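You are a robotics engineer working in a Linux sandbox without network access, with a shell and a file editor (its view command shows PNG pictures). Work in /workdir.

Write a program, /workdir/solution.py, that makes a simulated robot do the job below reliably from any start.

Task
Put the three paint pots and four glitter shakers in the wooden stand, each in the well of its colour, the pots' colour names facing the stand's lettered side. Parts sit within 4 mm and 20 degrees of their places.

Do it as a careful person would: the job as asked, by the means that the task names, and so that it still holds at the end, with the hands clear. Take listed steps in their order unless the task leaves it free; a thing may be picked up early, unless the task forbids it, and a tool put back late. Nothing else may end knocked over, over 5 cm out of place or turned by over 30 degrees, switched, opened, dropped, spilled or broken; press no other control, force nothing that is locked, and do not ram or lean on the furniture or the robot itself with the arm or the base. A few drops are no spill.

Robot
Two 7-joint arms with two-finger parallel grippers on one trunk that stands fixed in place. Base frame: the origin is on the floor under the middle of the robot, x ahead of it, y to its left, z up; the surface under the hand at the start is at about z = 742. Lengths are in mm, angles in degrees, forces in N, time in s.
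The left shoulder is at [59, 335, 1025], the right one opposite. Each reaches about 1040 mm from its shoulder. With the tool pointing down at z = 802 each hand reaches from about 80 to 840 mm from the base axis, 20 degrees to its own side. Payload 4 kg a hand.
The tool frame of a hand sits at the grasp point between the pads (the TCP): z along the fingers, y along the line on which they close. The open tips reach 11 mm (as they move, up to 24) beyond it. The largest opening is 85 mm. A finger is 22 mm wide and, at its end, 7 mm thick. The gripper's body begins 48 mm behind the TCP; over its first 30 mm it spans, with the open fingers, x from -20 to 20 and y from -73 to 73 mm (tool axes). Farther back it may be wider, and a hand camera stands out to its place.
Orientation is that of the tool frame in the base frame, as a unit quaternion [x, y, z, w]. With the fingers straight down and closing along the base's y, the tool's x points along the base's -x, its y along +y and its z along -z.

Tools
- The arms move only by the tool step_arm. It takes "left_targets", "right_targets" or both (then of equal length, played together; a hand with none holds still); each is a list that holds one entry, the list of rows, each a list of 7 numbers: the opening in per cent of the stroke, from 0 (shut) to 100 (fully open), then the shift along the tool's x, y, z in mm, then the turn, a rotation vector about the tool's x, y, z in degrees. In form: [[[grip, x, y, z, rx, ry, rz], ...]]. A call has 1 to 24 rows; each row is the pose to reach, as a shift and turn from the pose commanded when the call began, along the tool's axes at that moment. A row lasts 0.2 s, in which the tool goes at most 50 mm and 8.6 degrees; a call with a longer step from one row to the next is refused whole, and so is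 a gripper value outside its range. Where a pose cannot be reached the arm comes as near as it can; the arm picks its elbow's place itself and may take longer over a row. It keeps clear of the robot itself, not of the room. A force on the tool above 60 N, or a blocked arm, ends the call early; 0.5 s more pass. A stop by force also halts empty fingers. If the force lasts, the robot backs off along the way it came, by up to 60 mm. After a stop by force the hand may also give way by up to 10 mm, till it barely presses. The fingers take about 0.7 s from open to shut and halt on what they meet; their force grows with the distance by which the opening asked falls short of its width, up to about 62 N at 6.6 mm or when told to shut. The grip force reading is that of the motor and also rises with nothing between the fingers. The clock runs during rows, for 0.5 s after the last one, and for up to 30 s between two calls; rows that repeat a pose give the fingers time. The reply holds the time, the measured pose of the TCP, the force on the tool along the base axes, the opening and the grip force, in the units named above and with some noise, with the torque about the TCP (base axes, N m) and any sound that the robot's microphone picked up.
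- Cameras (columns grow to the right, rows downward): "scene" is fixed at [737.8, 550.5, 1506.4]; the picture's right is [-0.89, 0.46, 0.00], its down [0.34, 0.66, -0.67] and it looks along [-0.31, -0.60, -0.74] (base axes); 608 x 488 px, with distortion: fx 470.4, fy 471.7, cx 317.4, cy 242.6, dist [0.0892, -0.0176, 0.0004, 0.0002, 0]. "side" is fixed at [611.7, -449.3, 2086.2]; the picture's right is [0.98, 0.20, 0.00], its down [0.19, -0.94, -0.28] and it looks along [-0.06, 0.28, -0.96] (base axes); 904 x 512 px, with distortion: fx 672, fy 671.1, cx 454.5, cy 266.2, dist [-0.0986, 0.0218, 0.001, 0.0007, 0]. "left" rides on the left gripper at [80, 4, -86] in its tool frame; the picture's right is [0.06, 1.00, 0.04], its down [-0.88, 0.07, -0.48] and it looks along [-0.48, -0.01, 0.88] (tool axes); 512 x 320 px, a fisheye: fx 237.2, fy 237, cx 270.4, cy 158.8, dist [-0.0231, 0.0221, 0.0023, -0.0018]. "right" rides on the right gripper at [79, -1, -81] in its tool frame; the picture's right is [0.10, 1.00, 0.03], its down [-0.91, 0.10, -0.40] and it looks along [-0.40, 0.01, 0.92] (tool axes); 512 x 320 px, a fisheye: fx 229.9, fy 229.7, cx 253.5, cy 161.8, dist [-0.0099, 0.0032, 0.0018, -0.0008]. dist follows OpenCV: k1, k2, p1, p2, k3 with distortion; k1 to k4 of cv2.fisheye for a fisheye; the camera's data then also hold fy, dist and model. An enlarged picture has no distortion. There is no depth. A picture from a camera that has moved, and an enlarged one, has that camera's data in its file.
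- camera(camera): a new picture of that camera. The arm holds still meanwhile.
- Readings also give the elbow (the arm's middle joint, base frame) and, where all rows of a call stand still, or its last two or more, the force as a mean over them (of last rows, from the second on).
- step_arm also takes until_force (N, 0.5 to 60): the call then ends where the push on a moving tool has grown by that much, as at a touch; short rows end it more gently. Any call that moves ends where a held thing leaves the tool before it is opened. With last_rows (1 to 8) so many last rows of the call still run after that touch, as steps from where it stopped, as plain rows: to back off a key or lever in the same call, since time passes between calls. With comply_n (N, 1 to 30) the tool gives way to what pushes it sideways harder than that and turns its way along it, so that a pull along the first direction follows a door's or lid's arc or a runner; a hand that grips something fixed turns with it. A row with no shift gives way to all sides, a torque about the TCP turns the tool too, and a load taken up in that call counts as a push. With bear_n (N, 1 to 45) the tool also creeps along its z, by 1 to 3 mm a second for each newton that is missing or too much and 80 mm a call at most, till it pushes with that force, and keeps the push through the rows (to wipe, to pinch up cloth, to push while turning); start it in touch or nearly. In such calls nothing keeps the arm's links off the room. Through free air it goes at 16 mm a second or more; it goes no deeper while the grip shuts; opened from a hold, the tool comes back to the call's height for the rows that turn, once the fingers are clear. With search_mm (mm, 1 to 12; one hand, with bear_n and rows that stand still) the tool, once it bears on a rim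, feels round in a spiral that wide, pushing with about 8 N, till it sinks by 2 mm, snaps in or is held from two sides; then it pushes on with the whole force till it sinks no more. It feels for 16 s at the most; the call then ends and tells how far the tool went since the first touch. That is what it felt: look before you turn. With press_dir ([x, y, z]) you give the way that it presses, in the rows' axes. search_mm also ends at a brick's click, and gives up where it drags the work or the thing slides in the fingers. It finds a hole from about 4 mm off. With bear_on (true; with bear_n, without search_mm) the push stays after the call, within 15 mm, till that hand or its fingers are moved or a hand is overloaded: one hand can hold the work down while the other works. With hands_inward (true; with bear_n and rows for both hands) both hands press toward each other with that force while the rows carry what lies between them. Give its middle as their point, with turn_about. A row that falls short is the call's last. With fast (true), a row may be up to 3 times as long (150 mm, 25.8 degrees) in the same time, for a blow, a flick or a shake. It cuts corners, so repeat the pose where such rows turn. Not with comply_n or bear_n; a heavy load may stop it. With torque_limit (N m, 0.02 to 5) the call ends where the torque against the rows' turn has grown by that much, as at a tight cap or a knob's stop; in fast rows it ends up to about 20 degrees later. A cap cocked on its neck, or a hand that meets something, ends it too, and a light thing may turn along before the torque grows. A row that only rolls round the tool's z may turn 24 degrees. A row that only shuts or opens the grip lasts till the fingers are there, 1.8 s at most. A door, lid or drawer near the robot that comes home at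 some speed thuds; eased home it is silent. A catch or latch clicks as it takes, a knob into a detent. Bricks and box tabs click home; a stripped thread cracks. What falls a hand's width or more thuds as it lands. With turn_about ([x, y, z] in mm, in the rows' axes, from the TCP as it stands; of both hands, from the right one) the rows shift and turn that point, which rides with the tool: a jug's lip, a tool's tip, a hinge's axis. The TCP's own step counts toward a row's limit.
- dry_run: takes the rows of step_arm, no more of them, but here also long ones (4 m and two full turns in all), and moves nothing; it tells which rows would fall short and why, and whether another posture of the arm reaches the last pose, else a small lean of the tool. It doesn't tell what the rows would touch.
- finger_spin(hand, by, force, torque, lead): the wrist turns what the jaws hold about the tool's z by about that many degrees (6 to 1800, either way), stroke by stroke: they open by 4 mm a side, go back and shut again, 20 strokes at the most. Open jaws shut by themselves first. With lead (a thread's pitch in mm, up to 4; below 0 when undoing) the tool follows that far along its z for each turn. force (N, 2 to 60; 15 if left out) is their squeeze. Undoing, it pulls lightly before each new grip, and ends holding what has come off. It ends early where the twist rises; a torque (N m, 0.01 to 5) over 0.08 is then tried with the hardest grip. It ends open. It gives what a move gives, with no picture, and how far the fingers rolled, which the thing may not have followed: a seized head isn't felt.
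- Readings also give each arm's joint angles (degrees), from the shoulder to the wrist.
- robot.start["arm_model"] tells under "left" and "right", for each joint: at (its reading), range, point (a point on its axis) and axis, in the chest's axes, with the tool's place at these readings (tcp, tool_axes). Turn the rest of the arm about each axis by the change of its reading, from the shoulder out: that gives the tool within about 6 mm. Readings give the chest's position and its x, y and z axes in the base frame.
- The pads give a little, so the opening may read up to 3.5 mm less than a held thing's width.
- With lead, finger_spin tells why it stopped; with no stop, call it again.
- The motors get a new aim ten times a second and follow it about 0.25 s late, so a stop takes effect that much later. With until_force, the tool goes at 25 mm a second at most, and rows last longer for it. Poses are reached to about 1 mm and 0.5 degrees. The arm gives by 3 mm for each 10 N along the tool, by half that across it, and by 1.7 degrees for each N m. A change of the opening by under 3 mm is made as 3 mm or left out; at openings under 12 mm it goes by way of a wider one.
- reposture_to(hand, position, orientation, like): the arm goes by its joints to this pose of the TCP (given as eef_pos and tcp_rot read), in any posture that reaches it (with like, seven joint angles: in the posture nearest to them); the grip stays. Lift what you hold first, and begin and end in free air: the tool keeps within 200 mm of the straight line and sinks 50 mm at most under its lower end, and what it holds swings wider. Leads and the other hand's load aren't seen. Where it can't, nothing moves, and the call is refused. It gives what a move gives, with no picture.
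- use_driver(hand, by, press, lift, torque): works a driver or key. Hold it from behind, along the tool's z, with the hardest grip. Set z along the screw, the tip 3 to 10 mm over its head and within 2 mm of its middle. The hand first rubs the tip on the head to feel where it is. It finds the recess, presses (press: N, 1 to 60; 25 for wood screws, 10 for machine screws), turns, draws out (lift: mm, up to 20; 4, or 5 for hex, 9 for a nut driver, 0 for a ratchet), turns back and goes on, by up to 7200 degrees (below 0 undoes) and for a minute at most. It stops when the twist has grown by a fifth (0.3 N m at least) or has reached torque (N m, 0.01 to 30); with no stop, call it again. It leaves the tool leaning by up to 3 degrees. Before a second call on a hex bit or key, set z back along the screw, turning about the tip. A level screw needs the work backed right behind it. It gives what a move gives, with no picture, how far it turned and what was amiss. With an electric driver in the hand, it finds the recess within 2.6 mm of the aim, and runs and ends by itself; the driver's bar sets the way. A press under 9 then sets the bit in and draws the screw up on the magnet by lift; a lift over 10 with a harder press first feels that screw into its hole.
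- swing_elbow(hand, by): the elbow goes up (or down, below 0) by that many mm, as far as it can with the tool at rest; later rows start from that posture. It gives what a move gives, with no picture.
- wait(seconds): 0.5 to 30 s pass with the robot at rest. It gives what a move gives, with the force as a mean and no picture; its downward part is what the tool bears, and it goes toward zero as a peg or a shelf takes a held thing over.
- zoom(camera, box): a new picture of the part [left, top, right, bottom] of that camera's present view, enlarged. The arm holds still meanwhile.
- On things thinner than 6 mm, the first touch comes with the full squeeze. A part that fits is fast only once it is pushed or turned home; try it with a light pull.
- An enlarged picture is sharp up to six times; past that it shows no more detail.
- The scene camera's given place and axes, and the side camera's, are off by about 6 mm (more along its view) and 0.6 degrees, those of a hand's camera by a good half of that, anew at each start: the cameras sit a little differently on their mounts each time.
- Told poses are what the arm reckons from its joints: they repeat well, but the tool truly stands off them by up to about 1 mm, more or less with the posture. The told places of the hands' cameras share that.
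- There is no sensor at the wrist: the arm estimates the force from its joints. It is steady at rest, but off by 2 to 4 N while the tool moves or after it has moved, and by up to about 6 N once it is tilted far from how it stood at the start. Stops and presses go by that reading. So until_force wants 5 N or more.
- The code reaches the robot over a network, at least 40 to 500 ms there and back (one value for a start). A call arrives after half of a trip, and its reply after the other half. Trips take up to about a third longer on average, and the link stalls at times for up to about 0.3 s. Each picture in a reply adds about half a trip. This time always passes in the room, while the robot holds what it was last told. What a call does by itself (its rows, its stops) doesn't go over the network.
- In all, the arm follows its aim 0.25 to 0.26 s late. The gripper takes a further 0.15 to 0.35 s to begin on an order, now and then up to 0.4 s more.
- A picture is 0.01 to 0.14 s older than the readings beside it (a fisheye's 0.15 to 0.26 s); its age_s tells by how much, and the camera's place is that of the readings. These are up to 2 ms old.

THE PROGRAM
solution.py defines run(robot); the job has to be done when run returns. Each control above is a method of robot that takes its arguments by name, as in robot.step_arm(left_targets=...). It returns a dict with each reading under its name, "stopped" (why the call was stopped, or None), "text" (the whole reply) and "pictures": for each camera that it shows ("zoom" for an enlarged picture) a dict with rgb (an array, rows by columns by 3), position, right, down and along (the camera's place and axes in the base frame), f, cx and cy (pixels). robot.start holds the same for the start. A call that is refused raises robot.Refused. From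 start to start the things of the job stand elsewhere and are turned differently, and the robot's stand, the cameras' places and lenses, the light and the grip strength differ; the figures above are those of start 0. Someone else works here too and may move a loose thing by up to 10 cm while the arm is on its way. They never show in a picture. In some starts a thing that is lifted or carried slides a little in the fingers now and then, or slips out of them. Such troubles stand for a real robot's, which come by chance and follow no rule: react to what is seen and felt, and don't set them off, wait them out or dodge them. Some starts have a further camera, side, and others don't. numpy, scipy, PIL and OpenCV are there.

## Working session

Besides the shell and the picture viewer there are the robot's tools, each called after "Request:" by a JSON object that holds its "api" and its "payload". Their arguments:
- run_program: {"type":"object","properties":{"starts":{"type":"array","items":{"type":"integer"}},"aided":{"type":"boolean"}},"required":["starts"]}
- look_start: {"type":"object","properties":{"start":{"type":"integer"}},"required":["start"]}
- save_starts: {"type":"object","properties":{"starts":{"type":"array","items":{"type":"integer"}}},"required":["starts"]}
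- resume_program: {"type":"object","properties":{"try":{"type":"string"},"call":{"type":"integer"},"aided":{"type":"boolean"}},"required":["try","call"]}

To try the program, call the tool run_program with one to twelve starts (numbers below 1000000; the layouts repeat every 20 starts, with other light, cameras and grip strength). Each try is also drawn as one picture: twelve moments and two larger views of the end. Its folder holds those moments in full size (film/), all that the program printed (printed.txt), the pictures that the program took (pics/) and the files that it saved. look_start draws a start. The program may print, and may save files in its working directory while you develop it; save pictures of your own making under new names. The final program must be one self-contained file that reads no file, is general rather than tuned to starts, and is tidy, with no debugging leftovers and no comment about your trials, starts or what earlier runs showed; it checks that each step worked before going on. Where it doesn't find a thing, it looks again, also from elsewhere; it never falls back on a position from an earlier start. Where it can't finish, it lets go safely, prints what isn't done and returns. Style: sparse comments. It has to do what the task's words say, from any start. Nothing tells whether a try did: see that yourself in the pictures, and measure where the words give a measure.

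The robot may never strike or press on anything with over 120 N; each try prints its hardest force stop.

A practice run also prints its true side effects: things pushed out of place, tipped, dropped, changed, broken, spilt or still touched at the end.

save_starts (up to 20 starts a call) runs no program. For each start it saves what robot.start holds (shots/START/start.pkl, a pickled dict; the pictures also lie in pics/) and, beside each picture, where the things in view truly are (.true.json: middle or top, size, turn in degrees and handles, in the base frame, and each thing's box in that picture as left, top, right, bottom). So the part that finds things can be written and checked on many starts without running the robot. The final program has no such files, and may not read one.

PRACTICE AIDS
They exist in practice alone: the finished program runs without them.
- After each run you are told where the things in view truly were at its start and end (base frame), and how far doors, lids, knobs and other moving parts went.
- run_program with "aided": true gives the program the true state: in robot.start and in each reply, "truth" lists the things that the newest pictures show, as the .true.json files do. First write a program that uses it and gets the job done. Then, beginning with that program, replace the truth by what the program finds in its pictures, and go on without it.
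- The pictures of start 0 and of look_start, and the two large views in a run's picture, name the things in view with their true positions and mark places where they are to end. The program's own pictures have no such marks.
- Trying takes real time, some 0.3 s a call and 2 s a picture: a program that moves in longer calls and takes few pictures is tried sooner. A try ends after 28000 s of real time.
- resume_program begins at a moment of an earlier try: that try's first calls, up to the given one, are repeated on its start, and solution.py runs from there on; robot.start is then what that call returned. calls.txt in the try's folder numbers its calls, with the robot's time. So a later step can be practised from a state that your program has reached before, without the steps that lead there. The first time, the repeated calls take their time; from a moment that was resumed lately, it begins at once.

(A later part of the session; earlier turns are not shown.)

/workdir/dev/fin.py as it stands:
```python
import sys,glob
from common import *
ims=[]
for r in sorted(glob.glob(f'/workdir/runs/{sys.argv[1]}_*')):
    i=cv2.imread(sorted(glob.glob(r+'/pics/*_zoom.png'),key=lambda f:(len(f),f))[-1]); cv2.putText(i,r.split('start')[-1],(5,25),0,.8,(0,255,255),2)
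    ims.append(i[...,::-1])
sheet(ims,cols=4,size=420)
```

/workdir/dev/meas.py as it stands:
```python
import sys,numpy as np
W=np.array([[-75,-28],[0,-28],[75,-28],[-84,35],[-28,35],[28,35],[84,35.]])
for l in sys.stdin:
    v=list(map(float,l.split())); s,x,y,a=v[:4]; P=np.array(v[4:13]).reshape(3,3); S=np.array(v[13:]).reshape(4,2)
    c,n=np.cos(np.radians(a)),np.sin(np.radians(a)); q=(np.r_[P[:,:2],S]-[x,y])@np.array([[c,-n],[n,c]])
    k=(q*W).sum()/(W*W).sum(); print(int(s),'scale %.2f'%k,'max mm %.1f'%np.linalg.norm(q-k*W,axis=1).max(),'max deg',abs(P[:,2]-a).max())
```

View /workdir/dev/a.png

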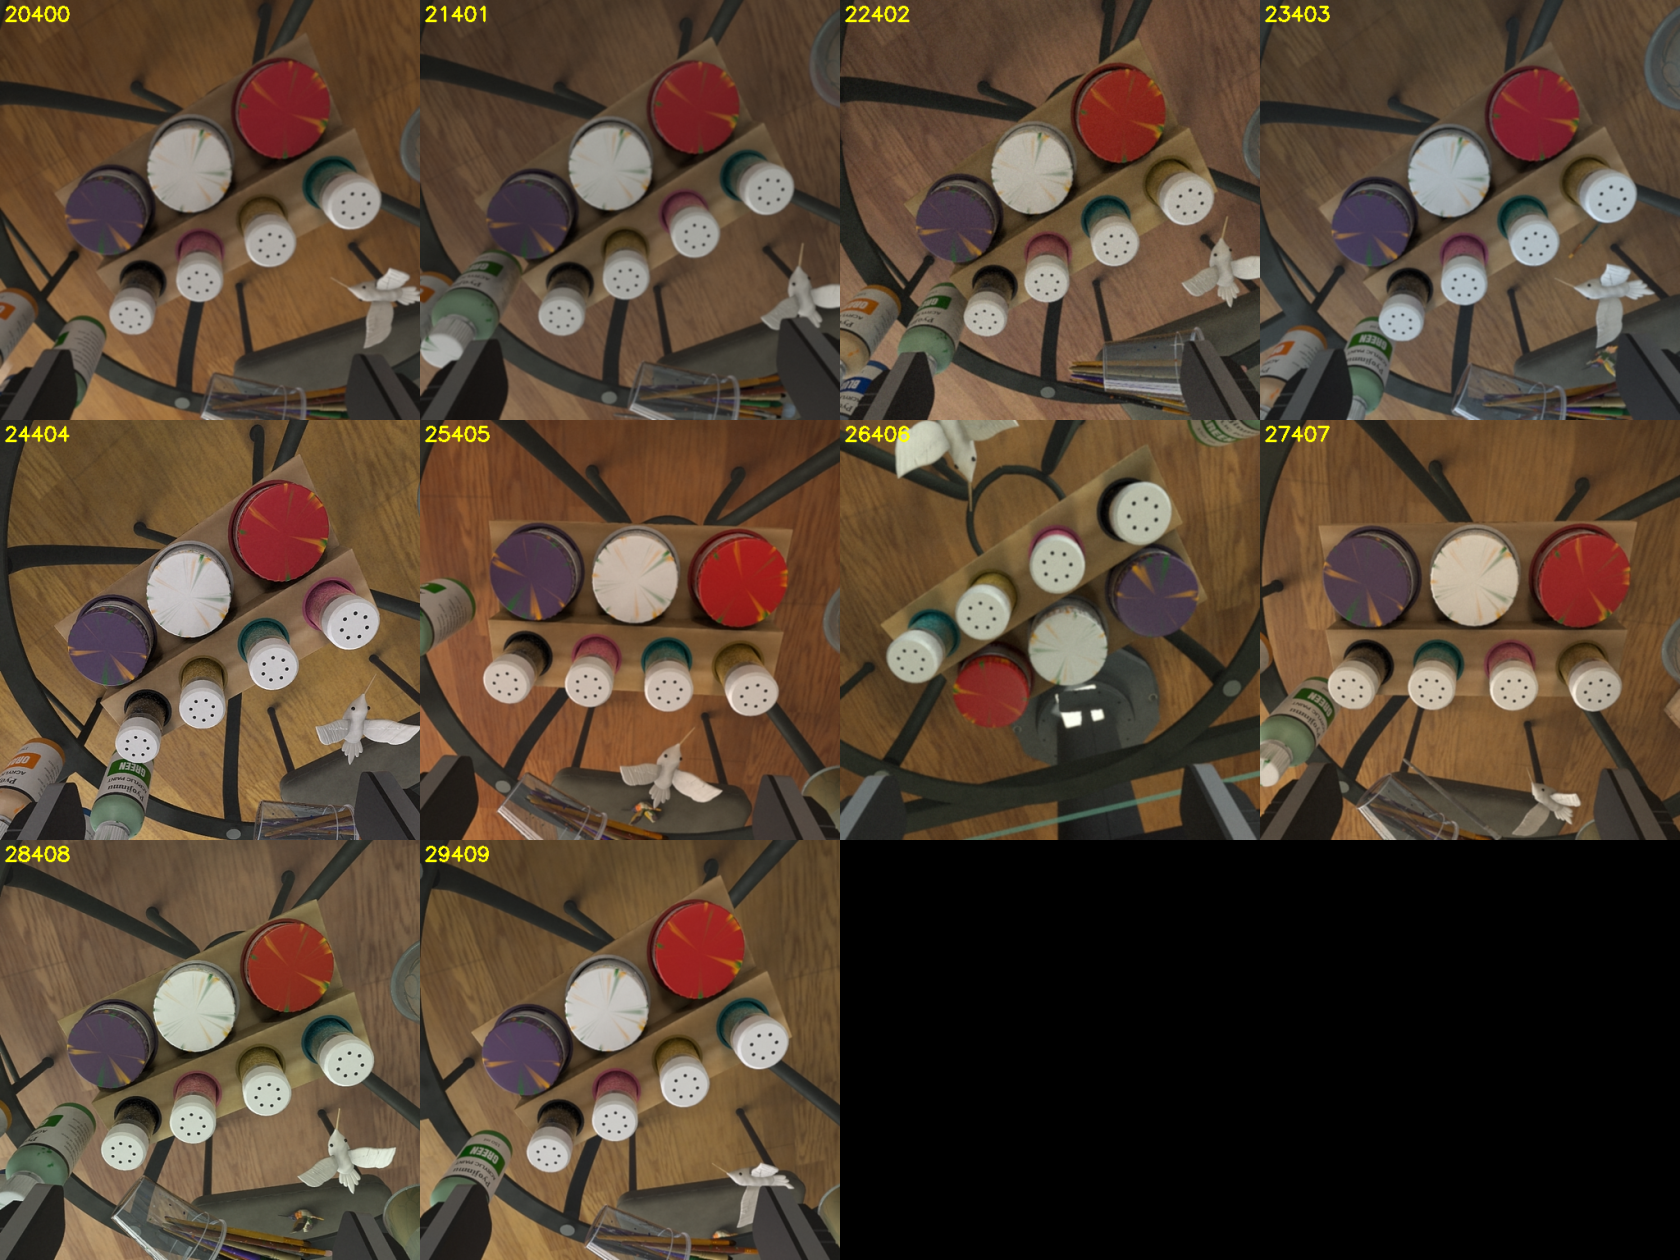

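Request:
{"api": "run_program", "payload": {"starts": [130410,231411,332412,433413,534414,635415,736416,837417,938418,39419]}}

```text
start 130410: the program ran to its end; ended at 476 s after 229 calls; force stops 0; side effects: none; picture: runs/019_start130410/film.png
truly, at the start (base frame, mm): paint stand middle [480.0, 11.0, 758.0], turned -78.0 degrees; pot of red paint middle [509.0, 310.0, 758.0], turned 33.0 degrees; pot of white paint middle [542.0, 456.0, 758.0], turned 99.0 degrees; pot of purple paint middle [620.0, 350.0, 758.0], turned 74.0 degrees; pink glitter shaker middle [332.0, -324.0, 772.0], turned 108.0 degrees; teal glitter shaker middle [294.0, -134.0, 772.0], turned 72.0 degrees; gold glitter shaker middle [309.0, -52.0, 772.0], turned -57.0 degrees; black glitter shaker middle [280.0, -243.0, 772.0], turned -122.0 degrees; wooden stirring stick middle [492.0, 212.0, 806.0], turned 10.0 degrees; bottle cap middle [557.0, -139.0, 850.0], turned -139.0 degrees; bottle cap middle [457.0, -243.0, 850.0], turned -84.0 degrees; brush jar middle [504.0, 203.0, 790.0], turned 1.0 degrees; pot lid middle [509.0, 310.0, 780.0], turned 33.0 degrees; bottle cap middle [539.0, -304.0, 850.0], turned -31.0 degrees; bottle of green paint middle [557.0, -139.0, 794.0], turned -139.0 degrees; bottle cap middle [609.0, -256.0, 850.0], turned -47.0 degrees
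truly, at the end (base frame, mm): paint stand middle [480.0, 11.0, 758.0], turned -78.0 degrees; pot of red paint middle [438.0, 78.0, 766.0], turned -78.0 degrees; pot of white paint middle [452.0, 5.0, 766.0], turned -79.0 degrees; pot of purple paint middle [468.0, -68.0, 766.0], turned -79.0 degrees; pink glitter shaker middle [497.0, 100.0, 798.0], turned 92.0 degrees; teal glitter shaker middle [509.0, 45.0, 798.0], turned 72.0 degrees; gold glitter shaker middle [521.0, -10.0, 798.0], turned -57.0 degrees; black glitter shaker middle [532.0, -64.0, 798.0], turned 174.0 degrees; mixing beaker middle [402.0, 514.0, 783.0], turned -61.0 degrees; turntable plate middle [514.0, -422.0, 783.0], turned to -0.0 degrees (shut 0.0, open 360.0); bottle cap middle [539.0, -304.0, 850.0], turned -31.0 degrees; bottle cap middle [457.0, -243.0, 850.0], turned -84.0 degrees; painting turntable middle [514.0, -422.0, 754.0], turned -26.0 degrees; used-up paint tub middle [481.0, -595.0, 748.0], turned 18.0 degrees; bottle of yellow paint middle [539.0, -304.0, 794.0], turned -31.0 degrees; bottle cap middle [609.0, -256.0, 850.0], turned -47.0 degrees
truly, parts that move: turntable plate turns from 0 (shut) to 360 (open) degrees: -0 at the start, -0 to -0 on the way, -0 at the end; ink pad lid turns from 0 (shut) to 180 (open) degrees: -0 at the start, -0 to -0 on the way, -0 at the end

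start 231411: the program ran to its end; ended at 504 s after 245 calls; force stops 0; side effects: none; picture: runs/019_start231411/film.png
truly, at the start (base frame, mm): paint stand middle [511.0, -38.0, 716.0], turned -99.0 degrees; pot of red paint middle [356.0, -262.0, 716.0], turned 113.0 degrees; pot of white paint middle [660.0, 272.0, 716.0], turned 67.0 degrees; pot of purple paint middle [390.0, 117.0, 716.0], turned 55.0 degrees; pink glitter shaker middle [366.0, -80.0, 729.0], turned 171.0 degrees; gold glitter shaker middle [576.0, 248.0, 729.0], turned 25.0 degrees; teal glitter shaker middle [440.0, -226.0, 729.0], turned 94.0 degrees; black glitter shaker middle [486.0, 413.0, 729.0], turned -85.0 degrees; bottle cap middle [586.0, -276.0, 803.0], turned -68.0 degrees; bottle cap middle [537.0, -331.0, 803.0], turned -84.0 degrees; bottle cap middle [616.0, -174.0, 803.0], turned -99.0 degrees; wooden stirring stick middle [587.0, 139.0, 768.0], turned 14.0 degrees; bottle cap middle [626.0, -363.0, 803.0], turned -32.0 degrees; brush jar middle [600.0, 131.0, 751.0], turned 6.0 degrees; bottle of orange paint middle [586.0, -276.0, 751.0], turned -68.0 degrees; bottle of yellow paint middle [537.0, -331.0, 751.0], turned -84.0 degrees
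truly, at the end (base frame, mm): paint stand middle [511.0, -38.0, 716.0], turned -99.0 degrees; pot of red paint middle [496.0, 36.0, 724.0], turned -97.0 degrees; pot of white paint middle [485.0, -35.0, 724.0], turned -98.0 degrees; pot of purple paint middle [474.0, -104.0, 724.0], turned -93.0 degrees; pink glitter shaker middle [557.0, 34.0, 754.0], turned 171.0 degrees; gold glitter shaker middle [549.0, -17.0, 754.0], turned 25.0 degrees; teal glitter shaker middle [539.0, -71.0, 754.0], turned 94.0 degrees; black glitter shaker middle [531.0, -123.0, 754.0], turned -87.0 degrees; bottle cap middle [537.0, -331.0, 803.0], turned -84.0 degrees; bottle cap middle [626.0, -363.0, 803.0], turned -32.0 degrees; bottle cap middle [586.0, -276.0, 803.0], turned -68.0 degrees; turntable plate middle [631.0, -488.0, 739.0], turned to -0.0 degrees (shut 0.0, open 360.0); bottle of yellow paint middle [537.0, -331.0, 751.0], turned -84.0 degrees; bottle of blue paint middle [626.0, -363.0, 751.0], turned -32.0 degrees; used-up paint tub middle [571.0, -611.0, 706.0], turned 23.0 degrees; painting turntable middle [631.0, -488.0, 712.0], turned 3.0 degrees
truly, parts that move: turntable plate turns from 0 (shut) to 360 (open) degrees: -0 at the start, -0 to -0 on the way, -0 at the end

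start 332412: the program ran to its end; ended at 501 s after 266 calls; force stops 0; side effects: none; picture: runs/019_start332412/film.png
truly, at the start (base frame, mm): paint stand middle [609.0, -122.0, 719.0], turned -86.0 degrees; pot of red paint middle [436.0, -384.0, 719.0], turned -170.0 degrees; pot of white paint middle [467.0, -117.0, 719.0], turned -6.0 degrees; pot of purple paint middle [691.0, 156.0, 719.0], turned 117.0 degrees; pink glitter shaker middle [611.0, 250.0, 732.0], turned 52.0 degrees; gold glitter shaker middle [439.0, -60.0, 732.0], turned -95.0 degrees; teal glitter shaker middle [464.0, -203.0, 732.0], turned -32.0 degrees; black glitter shaker middle [576.0, 151.0, 732.0], turned -147.0 degrees; bottle cap middle [588.0, -345.0, 805.0], turned -84.0 degrees; bottle cap middle [575.0, -416.0, 805.0], turned -73.0 degrees; bottle cap middle [657.0, -272.0, 805.0], turned -99.0 degrees; bottle cap middle [692.0, -365.0, 805.0], turned -120.0 degrees; bottle of orange paint middle [588.0, -345.0, 753.0], turned -84.0 degrees; wooden stirring stick middle [615.0, 89.0, 759.0], turned 25.0 degrees; bottle of yellow paint middle [575.0, -416.0, 753.0], turned -73.0 degrees; bottle of green paint middle [657.0, -272.0, 753.0], turned -99.0 degrees
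truly, at the end (base frame, mm): paint stand middle [609.0, -122.0, 719.0], turned -86.0 degrees; pot of red paint middle [578.0, -54.0, 727.0], turned -86.0 degrees; pot of white paint middle [582.0, -123.0, 727.0], turned -97.0 degrees; pot of purple paint middle [587.0, -193.0, 727.0], turned -84.0 degrees; pink glitter shaker middle [636.0, -41.0, 756.0], turned 51.0 degrees; gold glitter shaker middle [640.0, -94.0, 756.0], turned -95.0 degrees; teal glitter shaker middle [643.0, -146.0, 756.0], turned -32.0 degrees; black glitter shaker middle [646.0, -198.0, 756.0], turned 149.0 degrees; bottle cap middle [575.0, -416.0, 805.0], turned -73.0 degrees; bottle cap middle [588.0, -345.0, 805.0], turned -84.0 degrees; mixing beaker middle [411.0, -543.0, 742.0], turned -154.0 degrees; bottle of yellow paint middle [575.0, -416.0, 753.0], turned -73.0 degrees; bottle cap middle [692.0, -365.0, 805.0], turned -120.0 degrees; bottle of orange paint middle [588.0, -345.0, 753.0], turned -84.0 degrees; bottle cap middle [657.0, -272.0, 805.0], turned -99.0 degrees; turntable plate middle [681.0, -573.0, 740.0], turned to 0.0 degrees (shut 0.0, open 360.0)
truly, parts that move: turntable plate turns from 0 (shut) to 360 (open) degrees: 0 at the start, 0 to 0 on the way, 0 at the end

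start 433413: the program ran to its end; ended at 471 s after 245 calls; force stops 0; side effects: none; picture: runs/019_start433413/film.png
truly, at the start (base frame, mm): paint stand middle [469.0, -27.0, 764.0], turned -78.0 degrees; pot of red paint middle [532.0, 240.0, 764.0], turned 57.0 degrees; pot of white paint middle [373.0, -299.0, 764.0], turned 26.0 degrees; pot of purple paint middle [413.0, -407.0, 764.0], turned -99.0 degrees; gold glitter shaker middle [646.0, 278.0, 778.0], turned 178.0 degrees; pink glitter shaker middle [406.0, -509.0, 778.0], turned -169.0 degrees; teal glitter shaker middle [539.0, 430.0, 778.0], turned -101.0 degrees; black glitter shaker middle [404.0, -191.0, 778.0], turned 77.0 degrees; bottle cap middle [558.0, -183.0, 856.0], turned -127.0 degrees; bottle cap middle [464.0, -272.0, 856.0], turned -59.0 degrees; bottle cap middle [569.0, -298.0, 856.0], turned -127.0 degrees; bottle of green paint middle [558.0, -183.0, 800.0], turned -127.0 degrees; bottle of orange paint middle [464.0, -272.0, 800.0], turned -59.0 degrees; bottle cap middle [497.0, -373.0, 856.0], turned -51.0 degrees; bottle of blue paint middle [569.0, -298.0, 800.0], turned -127.0 degrees; pot lid middle [373.0, -299.0, 786.0], turned 26.0 degrees
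truly, at the end (base frame, mm): paint stand middle [470.0, -27.0, 764.0], turned -78.0 degrees; pot of red paint middle [427.0, 40.0, 772.0], turned -78.0 degrees; pot of white paint middle [442.0, -33.0, 772.0], turned -79.0 degrees; pot of purple paint middle [458.0, -106.0, 772.0], turned -78.0 degrees; gold glitter shaker middle [486.0, 62.0, 804.0], turned 177.0 degrees; pink glitter shaker middle [498.0, 7.0, 804.0], turned -170.0 degrees; teal glitter shaker middle [510.0, -46.0, 804.0], turned -103.0 degrees; black glitter shaker middle [522.0, -101.0, 804.0], turned 77.0 degrees; bottle cap middle [497.0, -373.0, 856.0], turned -51.0 degrees; turntable plate middle [547.0, -488.0, 784.0], turned to -0.0 degrees (shut 0.0, open 360.0); bottle of yellow paint middle [497.0, -373.0, 800.0], turned -51.0 degrees; bottle cap middle [569.0, -298.0, 856.0], turned -127.0 degrees; bottle cap middle [464.0, -272.0, 856.0], turned -59.0 degrees; painting turntable middle [547.0, -488.0, 758.0], turned 24.0 degrees; used-up paint tub middle [516.0, -611.0, 754.0], turned 57.0 degrees; bottle of blue paint middle [569.0, -298.0, 800.0], turned -127.0 degrees
truly, parts that move: turntable plate turns from 0 (shut) to 360 (open) degrees: -0 at the start, -0 to -0 on the way, -0 at the end

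start 534414: the program ran to its end; ended at 556 s after 239 calls; force stops 0; side effects: none; picture: runs/019_start534414/film.png
truly, at the start (base frame, mm): paint stand middle [545.0, -84.0, 755.0], turned -80.0 degrees; pot of red paint middle [683.0, 278.0, 755.0], turned 15.0 degrees; pot of white paint middle [550.0, 417.0, 755.0], turned 87.0 degrees; pot of purple paint middle [419.0, -194.0, 755.0], turned -171.0 degrees; gold glitter shaker middle [522.0, 220.0, 769.0], turned 152.0 degrees; pink glitter shaker middle [445.0, -366.0, 769.0], turned 104.0 degrees; teal glitter shaker middle [453.0, -485.0, 769.0], turned 140.0 degrees; black glitter shaker middle [376.0, -252.0, 769.0], turned 138.0 degrees; bottle cap middle [558.0, -305.0, 847.0], turned -71.0 degrees; bottle cap middle [632.0, -230.0, 847.0], turned -60.0 degrees; bottle cap middle [538.0, -397.0, 847.0], turned -134.0 degrees; pot lid middle [419.0, -194.0, 778.0], turned -171.0 degrees; bottle of orange paint middle [558.0, -305.0, 792.0], turned -71.0 degrees; bottle of green paint middle [632.0, -230.0, 792.0], turned -60.0 degrees; bottle cap middle [645.0, -416.0, 847.0], turned -84.0 degrees; bottle of yellow paint middle [538.0, -397.0, 792.0], turned -134.0 degrees
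truly, at the end (base frame, mm): paint stand middle [545.0, -84.0, 755.0], turned -80.0 degrees; pot of red paint middle [505.0, -16.0, 763.0], turned -80.0 degrees; pot of white paint middle [518.0, -90.0, 763.0], turned -78.0 degrees; pot of purple paint middle [532.0, -163.0, 763.0], turned -81.0 degrees; gold glitter shaker middle [564.0, 4.0, 795.0], turned 151.0 degrees; pink glitter shaker middle [575.0, -51.0, 795.0], turned 79.0 degrees; teal glitter shaker middle [585.0, -105.0, 795.0], turned 140.0 degrees; black glitter shaker middle [595.0, -161.0, 795.0], turned 138.0 degrees; bottle cap middle [538.0, -397.0, 847.0], turned -134.0 degrees; bottle cap middle [645.0, -416.0, 847.0], turned -84.0 degrees; bottle cap middle [558.0, -305.0, 847.0], turned -71.0 degrees; bottle of yellow paint middle [538.0, -397.0, 792.0], turned -134.0 degrees; turntable plate middle [635.0, -571.0, 777.0], turned to 0.0 degrees (shut 0.0, open 360.0); bottle of blue paint middle [645.0, -416.0, 792.0], turned -84.0 degrees; bottle of orange paint middle [558.0, -305.0, 792.0], turned -71.0 degrees; painting turntable middle [635.0, -571.0, 750.0], turned 46.0 degrees
truly, parts that move: turntable plate turns from 0 (shut) to 360 (open) degrees: 0 at the start, 0 to 0 on the way, 0 at the end

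start 635415: the program ran to its end; ended at 552 s after 268 calls; force stops 0; side effects: none; picture: runs/019_start635415/film.png
truly, at the start (base frame, mm): paint stand middle [646.0, -76.0, 768.0], turned -95.0 degrees; pot of red paint middle [695.0, 273.0, 768.0], turned -175.0 degrees; pot of white paint middle [797.0, 267.0, 768.0], turned 39.0 degrees; pot of purple paint middle [692.0, 396.0, 768.0], turned 47.0 degrees; gold glitter shaker middle [553.0, -303.0, 782.0], turned 21.0 degrees; teal glitter shaker middle [512.0, 11.0, 782.0], turned -98.0 degrees; pink glitter shaker middle [519.0, -401.0, 782.0], turned -46.0 degrees; black glitter shaker middle [617.0, -297.0, 782.0], turned -88.0 degrees; wooden stirring stick middle [683.0, 112.0, 815.0], turned 11.0 degrees; brush jar middle [695.0, 104.0, 799.0], turned 3.0 degrees; bottle cap middle [661.0, -236.0, 860.0], turned -120.0 degrees; bottle cap middle [677.0, -313.0, 860.0], turned -88.0 degrees; pot lid middle [695.0, 273.0, 791.0], turned -175.0 degrees; bottle cap middle [674.0, -422.0, 860.0], turned -113.0 degrees; bottle of green paint middle [661.0, -236.0, 805.0], turned -120.0 degrees; bottle of orange paint middle [677.0, -313.0, 805.0], turned -88.0 degrees
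truly, at the end (base frame, mm): paint stand middle [646.0, -76.0, 768.0], turned -95.0 degrees; pot of red paint middle [624.0, 0.0, 776.0], turned -94.0 degrees; pot of white paint middle [619.0, -73.0, 776.0], turned -94.0 degrees; pot of purple paint middle [612.0, -148.0, 776.0], turned -100.0 degrees; gold glitter shaker middle [689.0, 4.0, 808.0], turned 39.0 degrees; teal glitter shaker middle [683.0, -51.0, 808.0], turned -99.0 degrees; pink glitter shaker middle [679.0, -107.0, 808.0], turned -46.0 degrees; black glitter shaker middle [674.0, -163.0, 808.0], turned -39.0 degrees; bottle cap middle [674.0, -422.0, 860.0], turned -113.0 degrees; bottle cap middle [677.0, -313.0, 860.0], turned -88.0 degrees; bottle of yellow paint middle [674.0, -422.0, 805.0], turned -113.0 degrees; bottle cap middle [757.0, -412.0, 860.0], turned -31.0 degrees; turntable plate middle [706.0, -546.0, 791.0], turned to -0.0 degrees (shut 0.0, open 360.0); bottle cap middle [661.0, -236.0, 860.0], turned -120.0 degrees; bottle of orange paint middle [677.0, -313.0, 805.0], turned -88.0 degrees; painting turntable middle [706.0, -546.0, 763.0], turned -44.0 degrees
truly, parts that move: turntable plate turns from 0 (shut) to 360 (open) degrees: -0 at the start, -0 to -0 on the way, -0 at the end

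start 736416: the program ran to its end; ended at 575 s after 306 calls; force stops 0; side effects: none; picture: runs/019_start736416/film.png
truly, at the start (base frame, mm): paint stand middle [559.0, -68.0, 771.0], turned -81.0 degrees; pot of red paint middle [513.0, -473.0, 771.0], turned 65.0 degrees; pot of white paint middle [679.0, 352.0, 771.0], turned -13.0 degrees; pot of purple paint middle [739.0, 252.0, 771.0], turned -7.0 degrees; teal glitter shaker middle [509.0, -225.0, 786.0], turned -129.0 degrees; pink glitter shaker middle [433.0, -330.0, 786.0], turned -100.0 degrees; gold glitter shaker middle [620.0, 250.0, 786.0], turned 14.0 degrees; black glitter shaker middle [400.0, -125.0, 786.0], turned -63.0 degrees; bottle cap middle [566.0, -292.0, 861.0], turned -96.0 degrees; bottle cap middle [663.0, -219.0, 861.0], turned -63.0 degrees; bottle cap middle [555.0, -366.0, 861.0], turned -74.0 degrees; bottle of orange paint middle [566.0, -292.0, 806.0], turned -96.0 degrees; wooden stirring stick middle [627.0, 176.0, 817.0], turned -18.0 degrees; bottle of green paint middle [663.0, -219.0, 806.0], turned -63.0 degrees; brush jar middle [634.0, 163.0, 800.0], turned -27.0 degrees; bottle of yellow paint middle [555.0, -366.0, 806.0], turned -74.0 degrees
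truly, at the end (base frame, mm): paint stand middle [559.0, -68.0, 771.0], turned -81.0 degrees; pot of red paint middle [520.0, 1.0, 780.0], turned -75.0 degrees; pot of white paint middle [533.0, -72.0, 780.0], turned -79.0 degrees; pot of purple paint middle [545.0, -144.0, 780.0], turned -87.0 degrees; teal glitter shaker middle [581.0, 19.0, 814.0], turned -120.0 degrees; pink glitter shaker middle [589.0, -35.0, 814.0], turned -113.0 degrees; gold glitter shaker middle [597.0, -90.0, 814.0], turned 14.0 degrees; black glitter shaker middle [605.0, -144.0, 814.0], turned -63.0 degrees; bottle cap middle [555.0, -366.0, 861.0], turned -74.0 degrees; turntable plate middle [585.0, -559.0, 794.0], turned to -0.0 degrees (shut 0.0, open 360.0); mixing beaker middle [347.0, -545.0, 794.0], turned -97.0 degrees; bottle cap middle [566.0, -292.0, 861.0], turned -96.0 degrees; bottle cap middle [673.0, -390.0, 861.0], turned -65.0 degrees; bottle of yellow paint middle [555.0, -366.0, 806.0], turned -74.0 degrees; painting turntable middle [585.0, -559.0, 765.0], turned -18.0 degrees; bottle of orange paint middle [566.0, -292.0, 806.0], turned -96.0 degrees
truly, parts that move: turntable plate turns from 0 (shut) to 360 (open) degrees: -0 at the start, -0 to -0 on the way, -0 at the end
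Looking again: a move was stopped: stopped in row 7 (right hand): the held thing left the tool; the commanded pose is now the measured one

start 837417: the program ran to its end; ended at 448 s after 216 calls; force stops 0; side effects: none; picture: runs/019_start837417/film.png
truly, at the start (base frame, mm): paint stand middle [518.0, -110.0, 756.0], turned -87.0 degrees; pot of red paint middle [557.0, 186.0, 756.0], turned -69.0 degrees; pot of white paint middle [676.0, 186.0, 756.0], turned -9.0 degrees; pot of purple paint middle [612.0, 328.0, 756.0], turned 59.0 degrees; teal glitter shaker middle [330.0, -347.0, 770.0], turned 95.0 degrees; pink glitter shaker middle [369.0, -183.0, 770.0], turned -94.0 degrees; gold glitter shaker middle [443.0, -274.0, 770.0], turned 90.0 degrees; black glitter shaker middle [349.0, -233.0, 770.0], turned 16.0 degrees; bottle cap middle [474.0, -360.0, 848.0], turned -101.0 degrees; bottle cap middle [513.0, -443.0, 848.0], turned -136.0 degrees; bottle cap middle [564.0, -355.0, 848.0], turned -48.0 degrees; bottle cap middle [569.0, -274.0, 848.0], turned -142.0 degrees; bottle of orange paint middle [474.0, -360.0, 792.0], turned -101.0 degrees; bottle of yellow paint middle [513.0, -443.0, 792.0], turned -136.0 degrees; bottle of blue paint middle [564.0, -355.0, 792.0], turned -48.0 degrees; bottle of green paint middle [569.0, -274.0, 792.0], turned -142.0 degrees
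truly, at the end (base frame, mm): paint stand middle [518.0, -110.0, 756.0], turned -87.0 degrees; pot of red paint middle [486.0, -36.0, 764.0], turned -87.0 degrees; pot of white paint middle [491.0, -112.0, 764.0], turned -82.0 degrees; pot of purple paint middle [494.0, -187.0, 764.0], turned -95.0 degrees; teal glitter shaker middle [549.0, -23.0, 796.0], turned 39.0 degrees; pink glitter shaker middle [551.0, -79.0, 796.0], turned -70.0 degrees; gold glitter shaker middle [554.0, -135.0, 796.0], turned 86.0 degrees; black glitter shaker middle [558.0, -192.0, 796.0], turned 14.0 degrees; bottle cap middle [513.0, -443.0, 848.0], turned -136.0 degrees; bottle cap middle [474.0, -360.0, 848.0], turned -101.0 degrees; bottle cap middle [564.0, -355.0, 848.0], turned -48.0 degrees; bottle of yellow paint middle [513.0, -443.0, 792.0], turned -136.0 degrees; bottle of orange paint middle [474.0, -360.0, 792.0], turned -101.0 degrees; bottle cap middle [569.0, -274.0, 848.0], turned -142.0 degrees; turntable plate middle [553.0, -644.0, 780.0], turned to -0.0 degrees (shut 0.0, open 360.0); bottle of blue paint middle [564.0, -355.0, 792.0], turned -48.0 degrees
truly, parts that move: turntable plate turns from 0 (shut) to 360 (open) degrees: -0 at the start, -0 to -0 on the way, -0 at the end

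start 938418: the program ran to its end; ended at 515 s after 252 calls; force stops 0; side effects: none; picture: runs/019_start938418/film.png
truly, at the start (base frame, mm): paint stand middle [600.0, 6.0, 764.0], turned -105.0 degrees; pot of red paint middle [588.0, 280.0, 764.0], turned -129.0 degrees; pot of white paint middle [607.0, 441.0, 764.0], turned -78.0 degrees; pot of purple paint middle [712.0, 338.0, 764.0], turned 12.0 degrees; teal glitter shaker middle [490.0, -295.0, 777.0], turned 87.0 degrees; gold glitter shaker middle [545.0, -125.0, 777.0], turned 106.0 degrees; pink glitter shaker middle [470.0, -233.0, 777.0], turned -122.0 degrees; black glitter shaker middle [467.0, -27.0, 777.0], turned -47.0 degrees; bottle cap middle [614.0, -239.0, 856.0], turned -54.0 degrees; bottle cap middle [643.0, -175.0, 856.0], turned -103.0 degrees; bottle cap middle [686.0, -235.0, 856.0], turned -60.0 degrees; bottle cap middle [661.0, -334.0, 856.0], turned -59.0 degrees; bottle of orange paint middle [614.0, -239.0, 801.0], turned -54.0 degrees; pot lid middle [588.0, 280.0, 785.0], turned -129.0 degrees; wooden stirring stick middle [669.0, 208.0, 816.0], turned 15.0 degrees; bottle of green paint middle [643.0, -175.0, 801.0], turned -103.0 degrees
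truly, at the end (base frame, mm): paint stand middle [600.0, 6.0, 764.0], turned -105.0 degrees; pot of red paint middle [593.0, 81.0, 771.0], turned -105.0 degrees; pot of white paint middle [575.0, 13.0, 771.0], turned -103.0 degrees; pot of purple paint middle [557.0, -56.0, 771.0], turned -108.0 degrees; teal glitter shaker middle [653.0, 74.0, 802.0], turned 49.0 degrees; gold glitter shaker middle [639.0, 22.0, 802.0], turned 109.0 degrees; pink glitter shaker middle [626.0, -28.0, 802.0], turned -122.0 degrees; black glitter shaker middle [611.0, -78.0, 802.0], turned -47.0 degrees; bottle cap middle [661.0, -334.0, 856.0], turned -59.0 degrees; bottle cap middle [614.0, -239.0, 856.0], turned -54.0 degrees; bottle of yellow paint middle [661.0, -334.0, 801.0], turned -59.0 degrees; turntable plate middle [717.0, -499.0, 783.0], turned to -0.0 degrees (shut 0.0, open 360.0); used-up paint tub middle [670.0, -601.0, 755.0], turned 24.0 degrees; bottle cap middle [686.0, -235.0, 856.0], turned -60.0 degrees; painting turntable middle [717.0, -499.0, 758.0], turned -16.0 degrees; bottle of orange paint middle [614.0, -239.0, 801.0], turned -54.0 degrees
truly, parts that move: turntable plate turns from 0 (shut) to 360 (open) degrees: -0 at the start, -0 to -0 on the way, -0 at the end

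start 39419: the program ran to its end; ended at 520 s after 266 calls; force stops 0; side effects: none; picture: runs/019_start39419/film.png
truly, at the start (base frame, mm): paint stand middle [579.0, -123.0, 763.0], turned -82.0 degrees; pot of red paint middle [399.0, -458.0, 763.0], turned -65.0 degrees; pot of white paint middle [756.0, 178.0, 763.0], turned 92.0 degrees; pot of purple paint middle [637.0, 362.0, 763.0], turned 117.0 degrees; gold glitter shaker middle [484.0, -285.0, 777.0], turned -58.0 degrees; pink glitter shaker middle [591.0, 251.0, 777.0], turned 56.0 degrees; teal glitter shaker middle [434.0, -97.0, 777.0], turned 118.0 degrees; black glitter shaker middle [434.0, -348.0, 777.0], turned -61.0 degrees; wooden stirring stick middle [572.0, 71.0, 816.0], turned -7.0 degrees; brush jar middle [582.0, 58.0, 799.0], turned -15.0 degrees; bottle cap middle [566.0, -321.0, 855.0], turned -123.0 degrees; bottle cap middle [541.0, -386.0, 855.0], turned -80.0 degrees; bottle cap middle [633.0, -275.0, 855.0], turned -126.0 degrees; pot lid middle [756.0, 178.0, 786.0], turned 92.0 degrees; bottle cap middle [665.0, -355.0, 855.0], turned -79.0 degrees; bottle of orange paint middle [566.0, -321.0, 800.0], turned -123.0 degrees
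truly, at the end (base frame, mm): paint stand middle [578.0, -123.0, 763.0], turned -82.0 degrees; pot of red paint middle [540.0, -53.0, 771.0], turned -80.0 degrees; pot of white paint middle [551.0, -126.0, 771.0], turned -82.0 degrees; pot of purple paint middle [560.0, -200.0, 771.0], turned -89.0 degrees; gold glitter shaker middle [602.0, -36.0, 803.0], turned -85.0 degrees; pink glitter shaker middle [609.0, -90.0, 803.0], turned 56.0 degrees; teal glitter shaker middle [616.0, -145.0, 803.0], turned 119.0 degrees; black glitter shaker middle [624.0, -202.0, 803.0], turned -71.0 degrees; bottle cap middle [541.0, -386.0, 855.0], turned -80.0 degrees; mixing beaker middle [457.0, 440.0, 788.0], turned -96.0 degrees; bottle cap middle [566.0, -321.0, 855.0], turned -123.0 degrees; bottle of yellow paint middle [541.0, -386.0, 800.0], turned -80.0 degrees; bottle cap middle [665.0, -355.0, 855.0], turned -79.0 degrees; turntable plate middle [596.0, -599.0, 787.0], turned to -0.0 degrees (shut 0.0, open 360.0); bottle of orange paint middle [566.0, -321.0, 800.0], turned -123.0 degrees; bottle cap middle [633.0, -275.0, 855.0], turned -126.0 degrees
truly, parts that move: turntable plate turns from 0 (shut) to 360 (open) degrees: -0 at the start, -0 to -0 on the way, -0 at the end
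```

```bash
cd /workdir/dev; python3 meas.py <<'E'
130410 480 11 -78 438 78 -78 452 5 -79 468 -68 -79 497 100 509 45 521 -10 532 -64
231411 511 -38 -99 496 36 -97 485 -35 -98 474 -104 -93 557 34 549 -17 539 -71 531 -123
332412 609 -122 -86 578 -54 -86 582 -123 -97 587 -193 -84 636 -41 640 -94 643 -146 646 -198
433413 470 -27 -78 427 40 -78 442 -33 -79 458 -106 -78 486 62 498 7 510 -46 522 -101
534414 545 -84 -80 505 -16 -80 518 -90 -78 532 -163 -81 564 4 575 -51 585 -105 595 -161
635415 646 -76 -95 624 0 -94 619 -73 -94 612 -148 -100 689 4 683 -51 679 -107 674 -163
736416 559 -68 -81 520 1 -75 533 -72 -79 545 -144 -87 581 19 589 -35 597 -90 605 -144
837417 518 -110 -87 486 -36 -87 491 -112 -82 494 -187 -95 549 -23 551 -79 554 -135 558 -192
938418 600 6 -105 593 81 -105 575 13 -103 557 -56 -108 653 74 639 22 626 -28 611 -78
39419 578 -123 -82 540 -53 -80 551 -126 -82 560 -200 -89 602 -36 609 -90 616 -145 624 -202
E
python3 fin.py 019; cd ..; for r in runs/018_start23403 runs/019_start736416; do grep -n -i -B2 -A2 "left the tool" $r/calls.txt | cut -c1-200; done; head -3 runs/019_start736416/calls.txt | cut -c1-200
```

```text
130410 scale 1.00 max mm 1.3 max deg 1.0
231411 scale 0.95 max mm 1.7 max deg 6.0
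332412 scale 0.93 max mm 1.3 max deg 11.0
433413 scale 0.99 max mm 1.0 max deg 1.0
534414 scale 1.00 max mm 1.6 max deg 2.0
635415 scale 1.00 max mm 1.2 max deg 5.0
736416 scale 0.98 max mm 1.8 max deg 6.0
837417 scale 1.01 max mm 1.4 max deg 8.0
938418 scale 0.94 max mm 1.0 max deg 3.0
39419 scale 0.99 max mm 1.3 max deg 7.0
1 4.3 s step_arm
2 8.5 s step_arm
3 12.0 s step_arm
```

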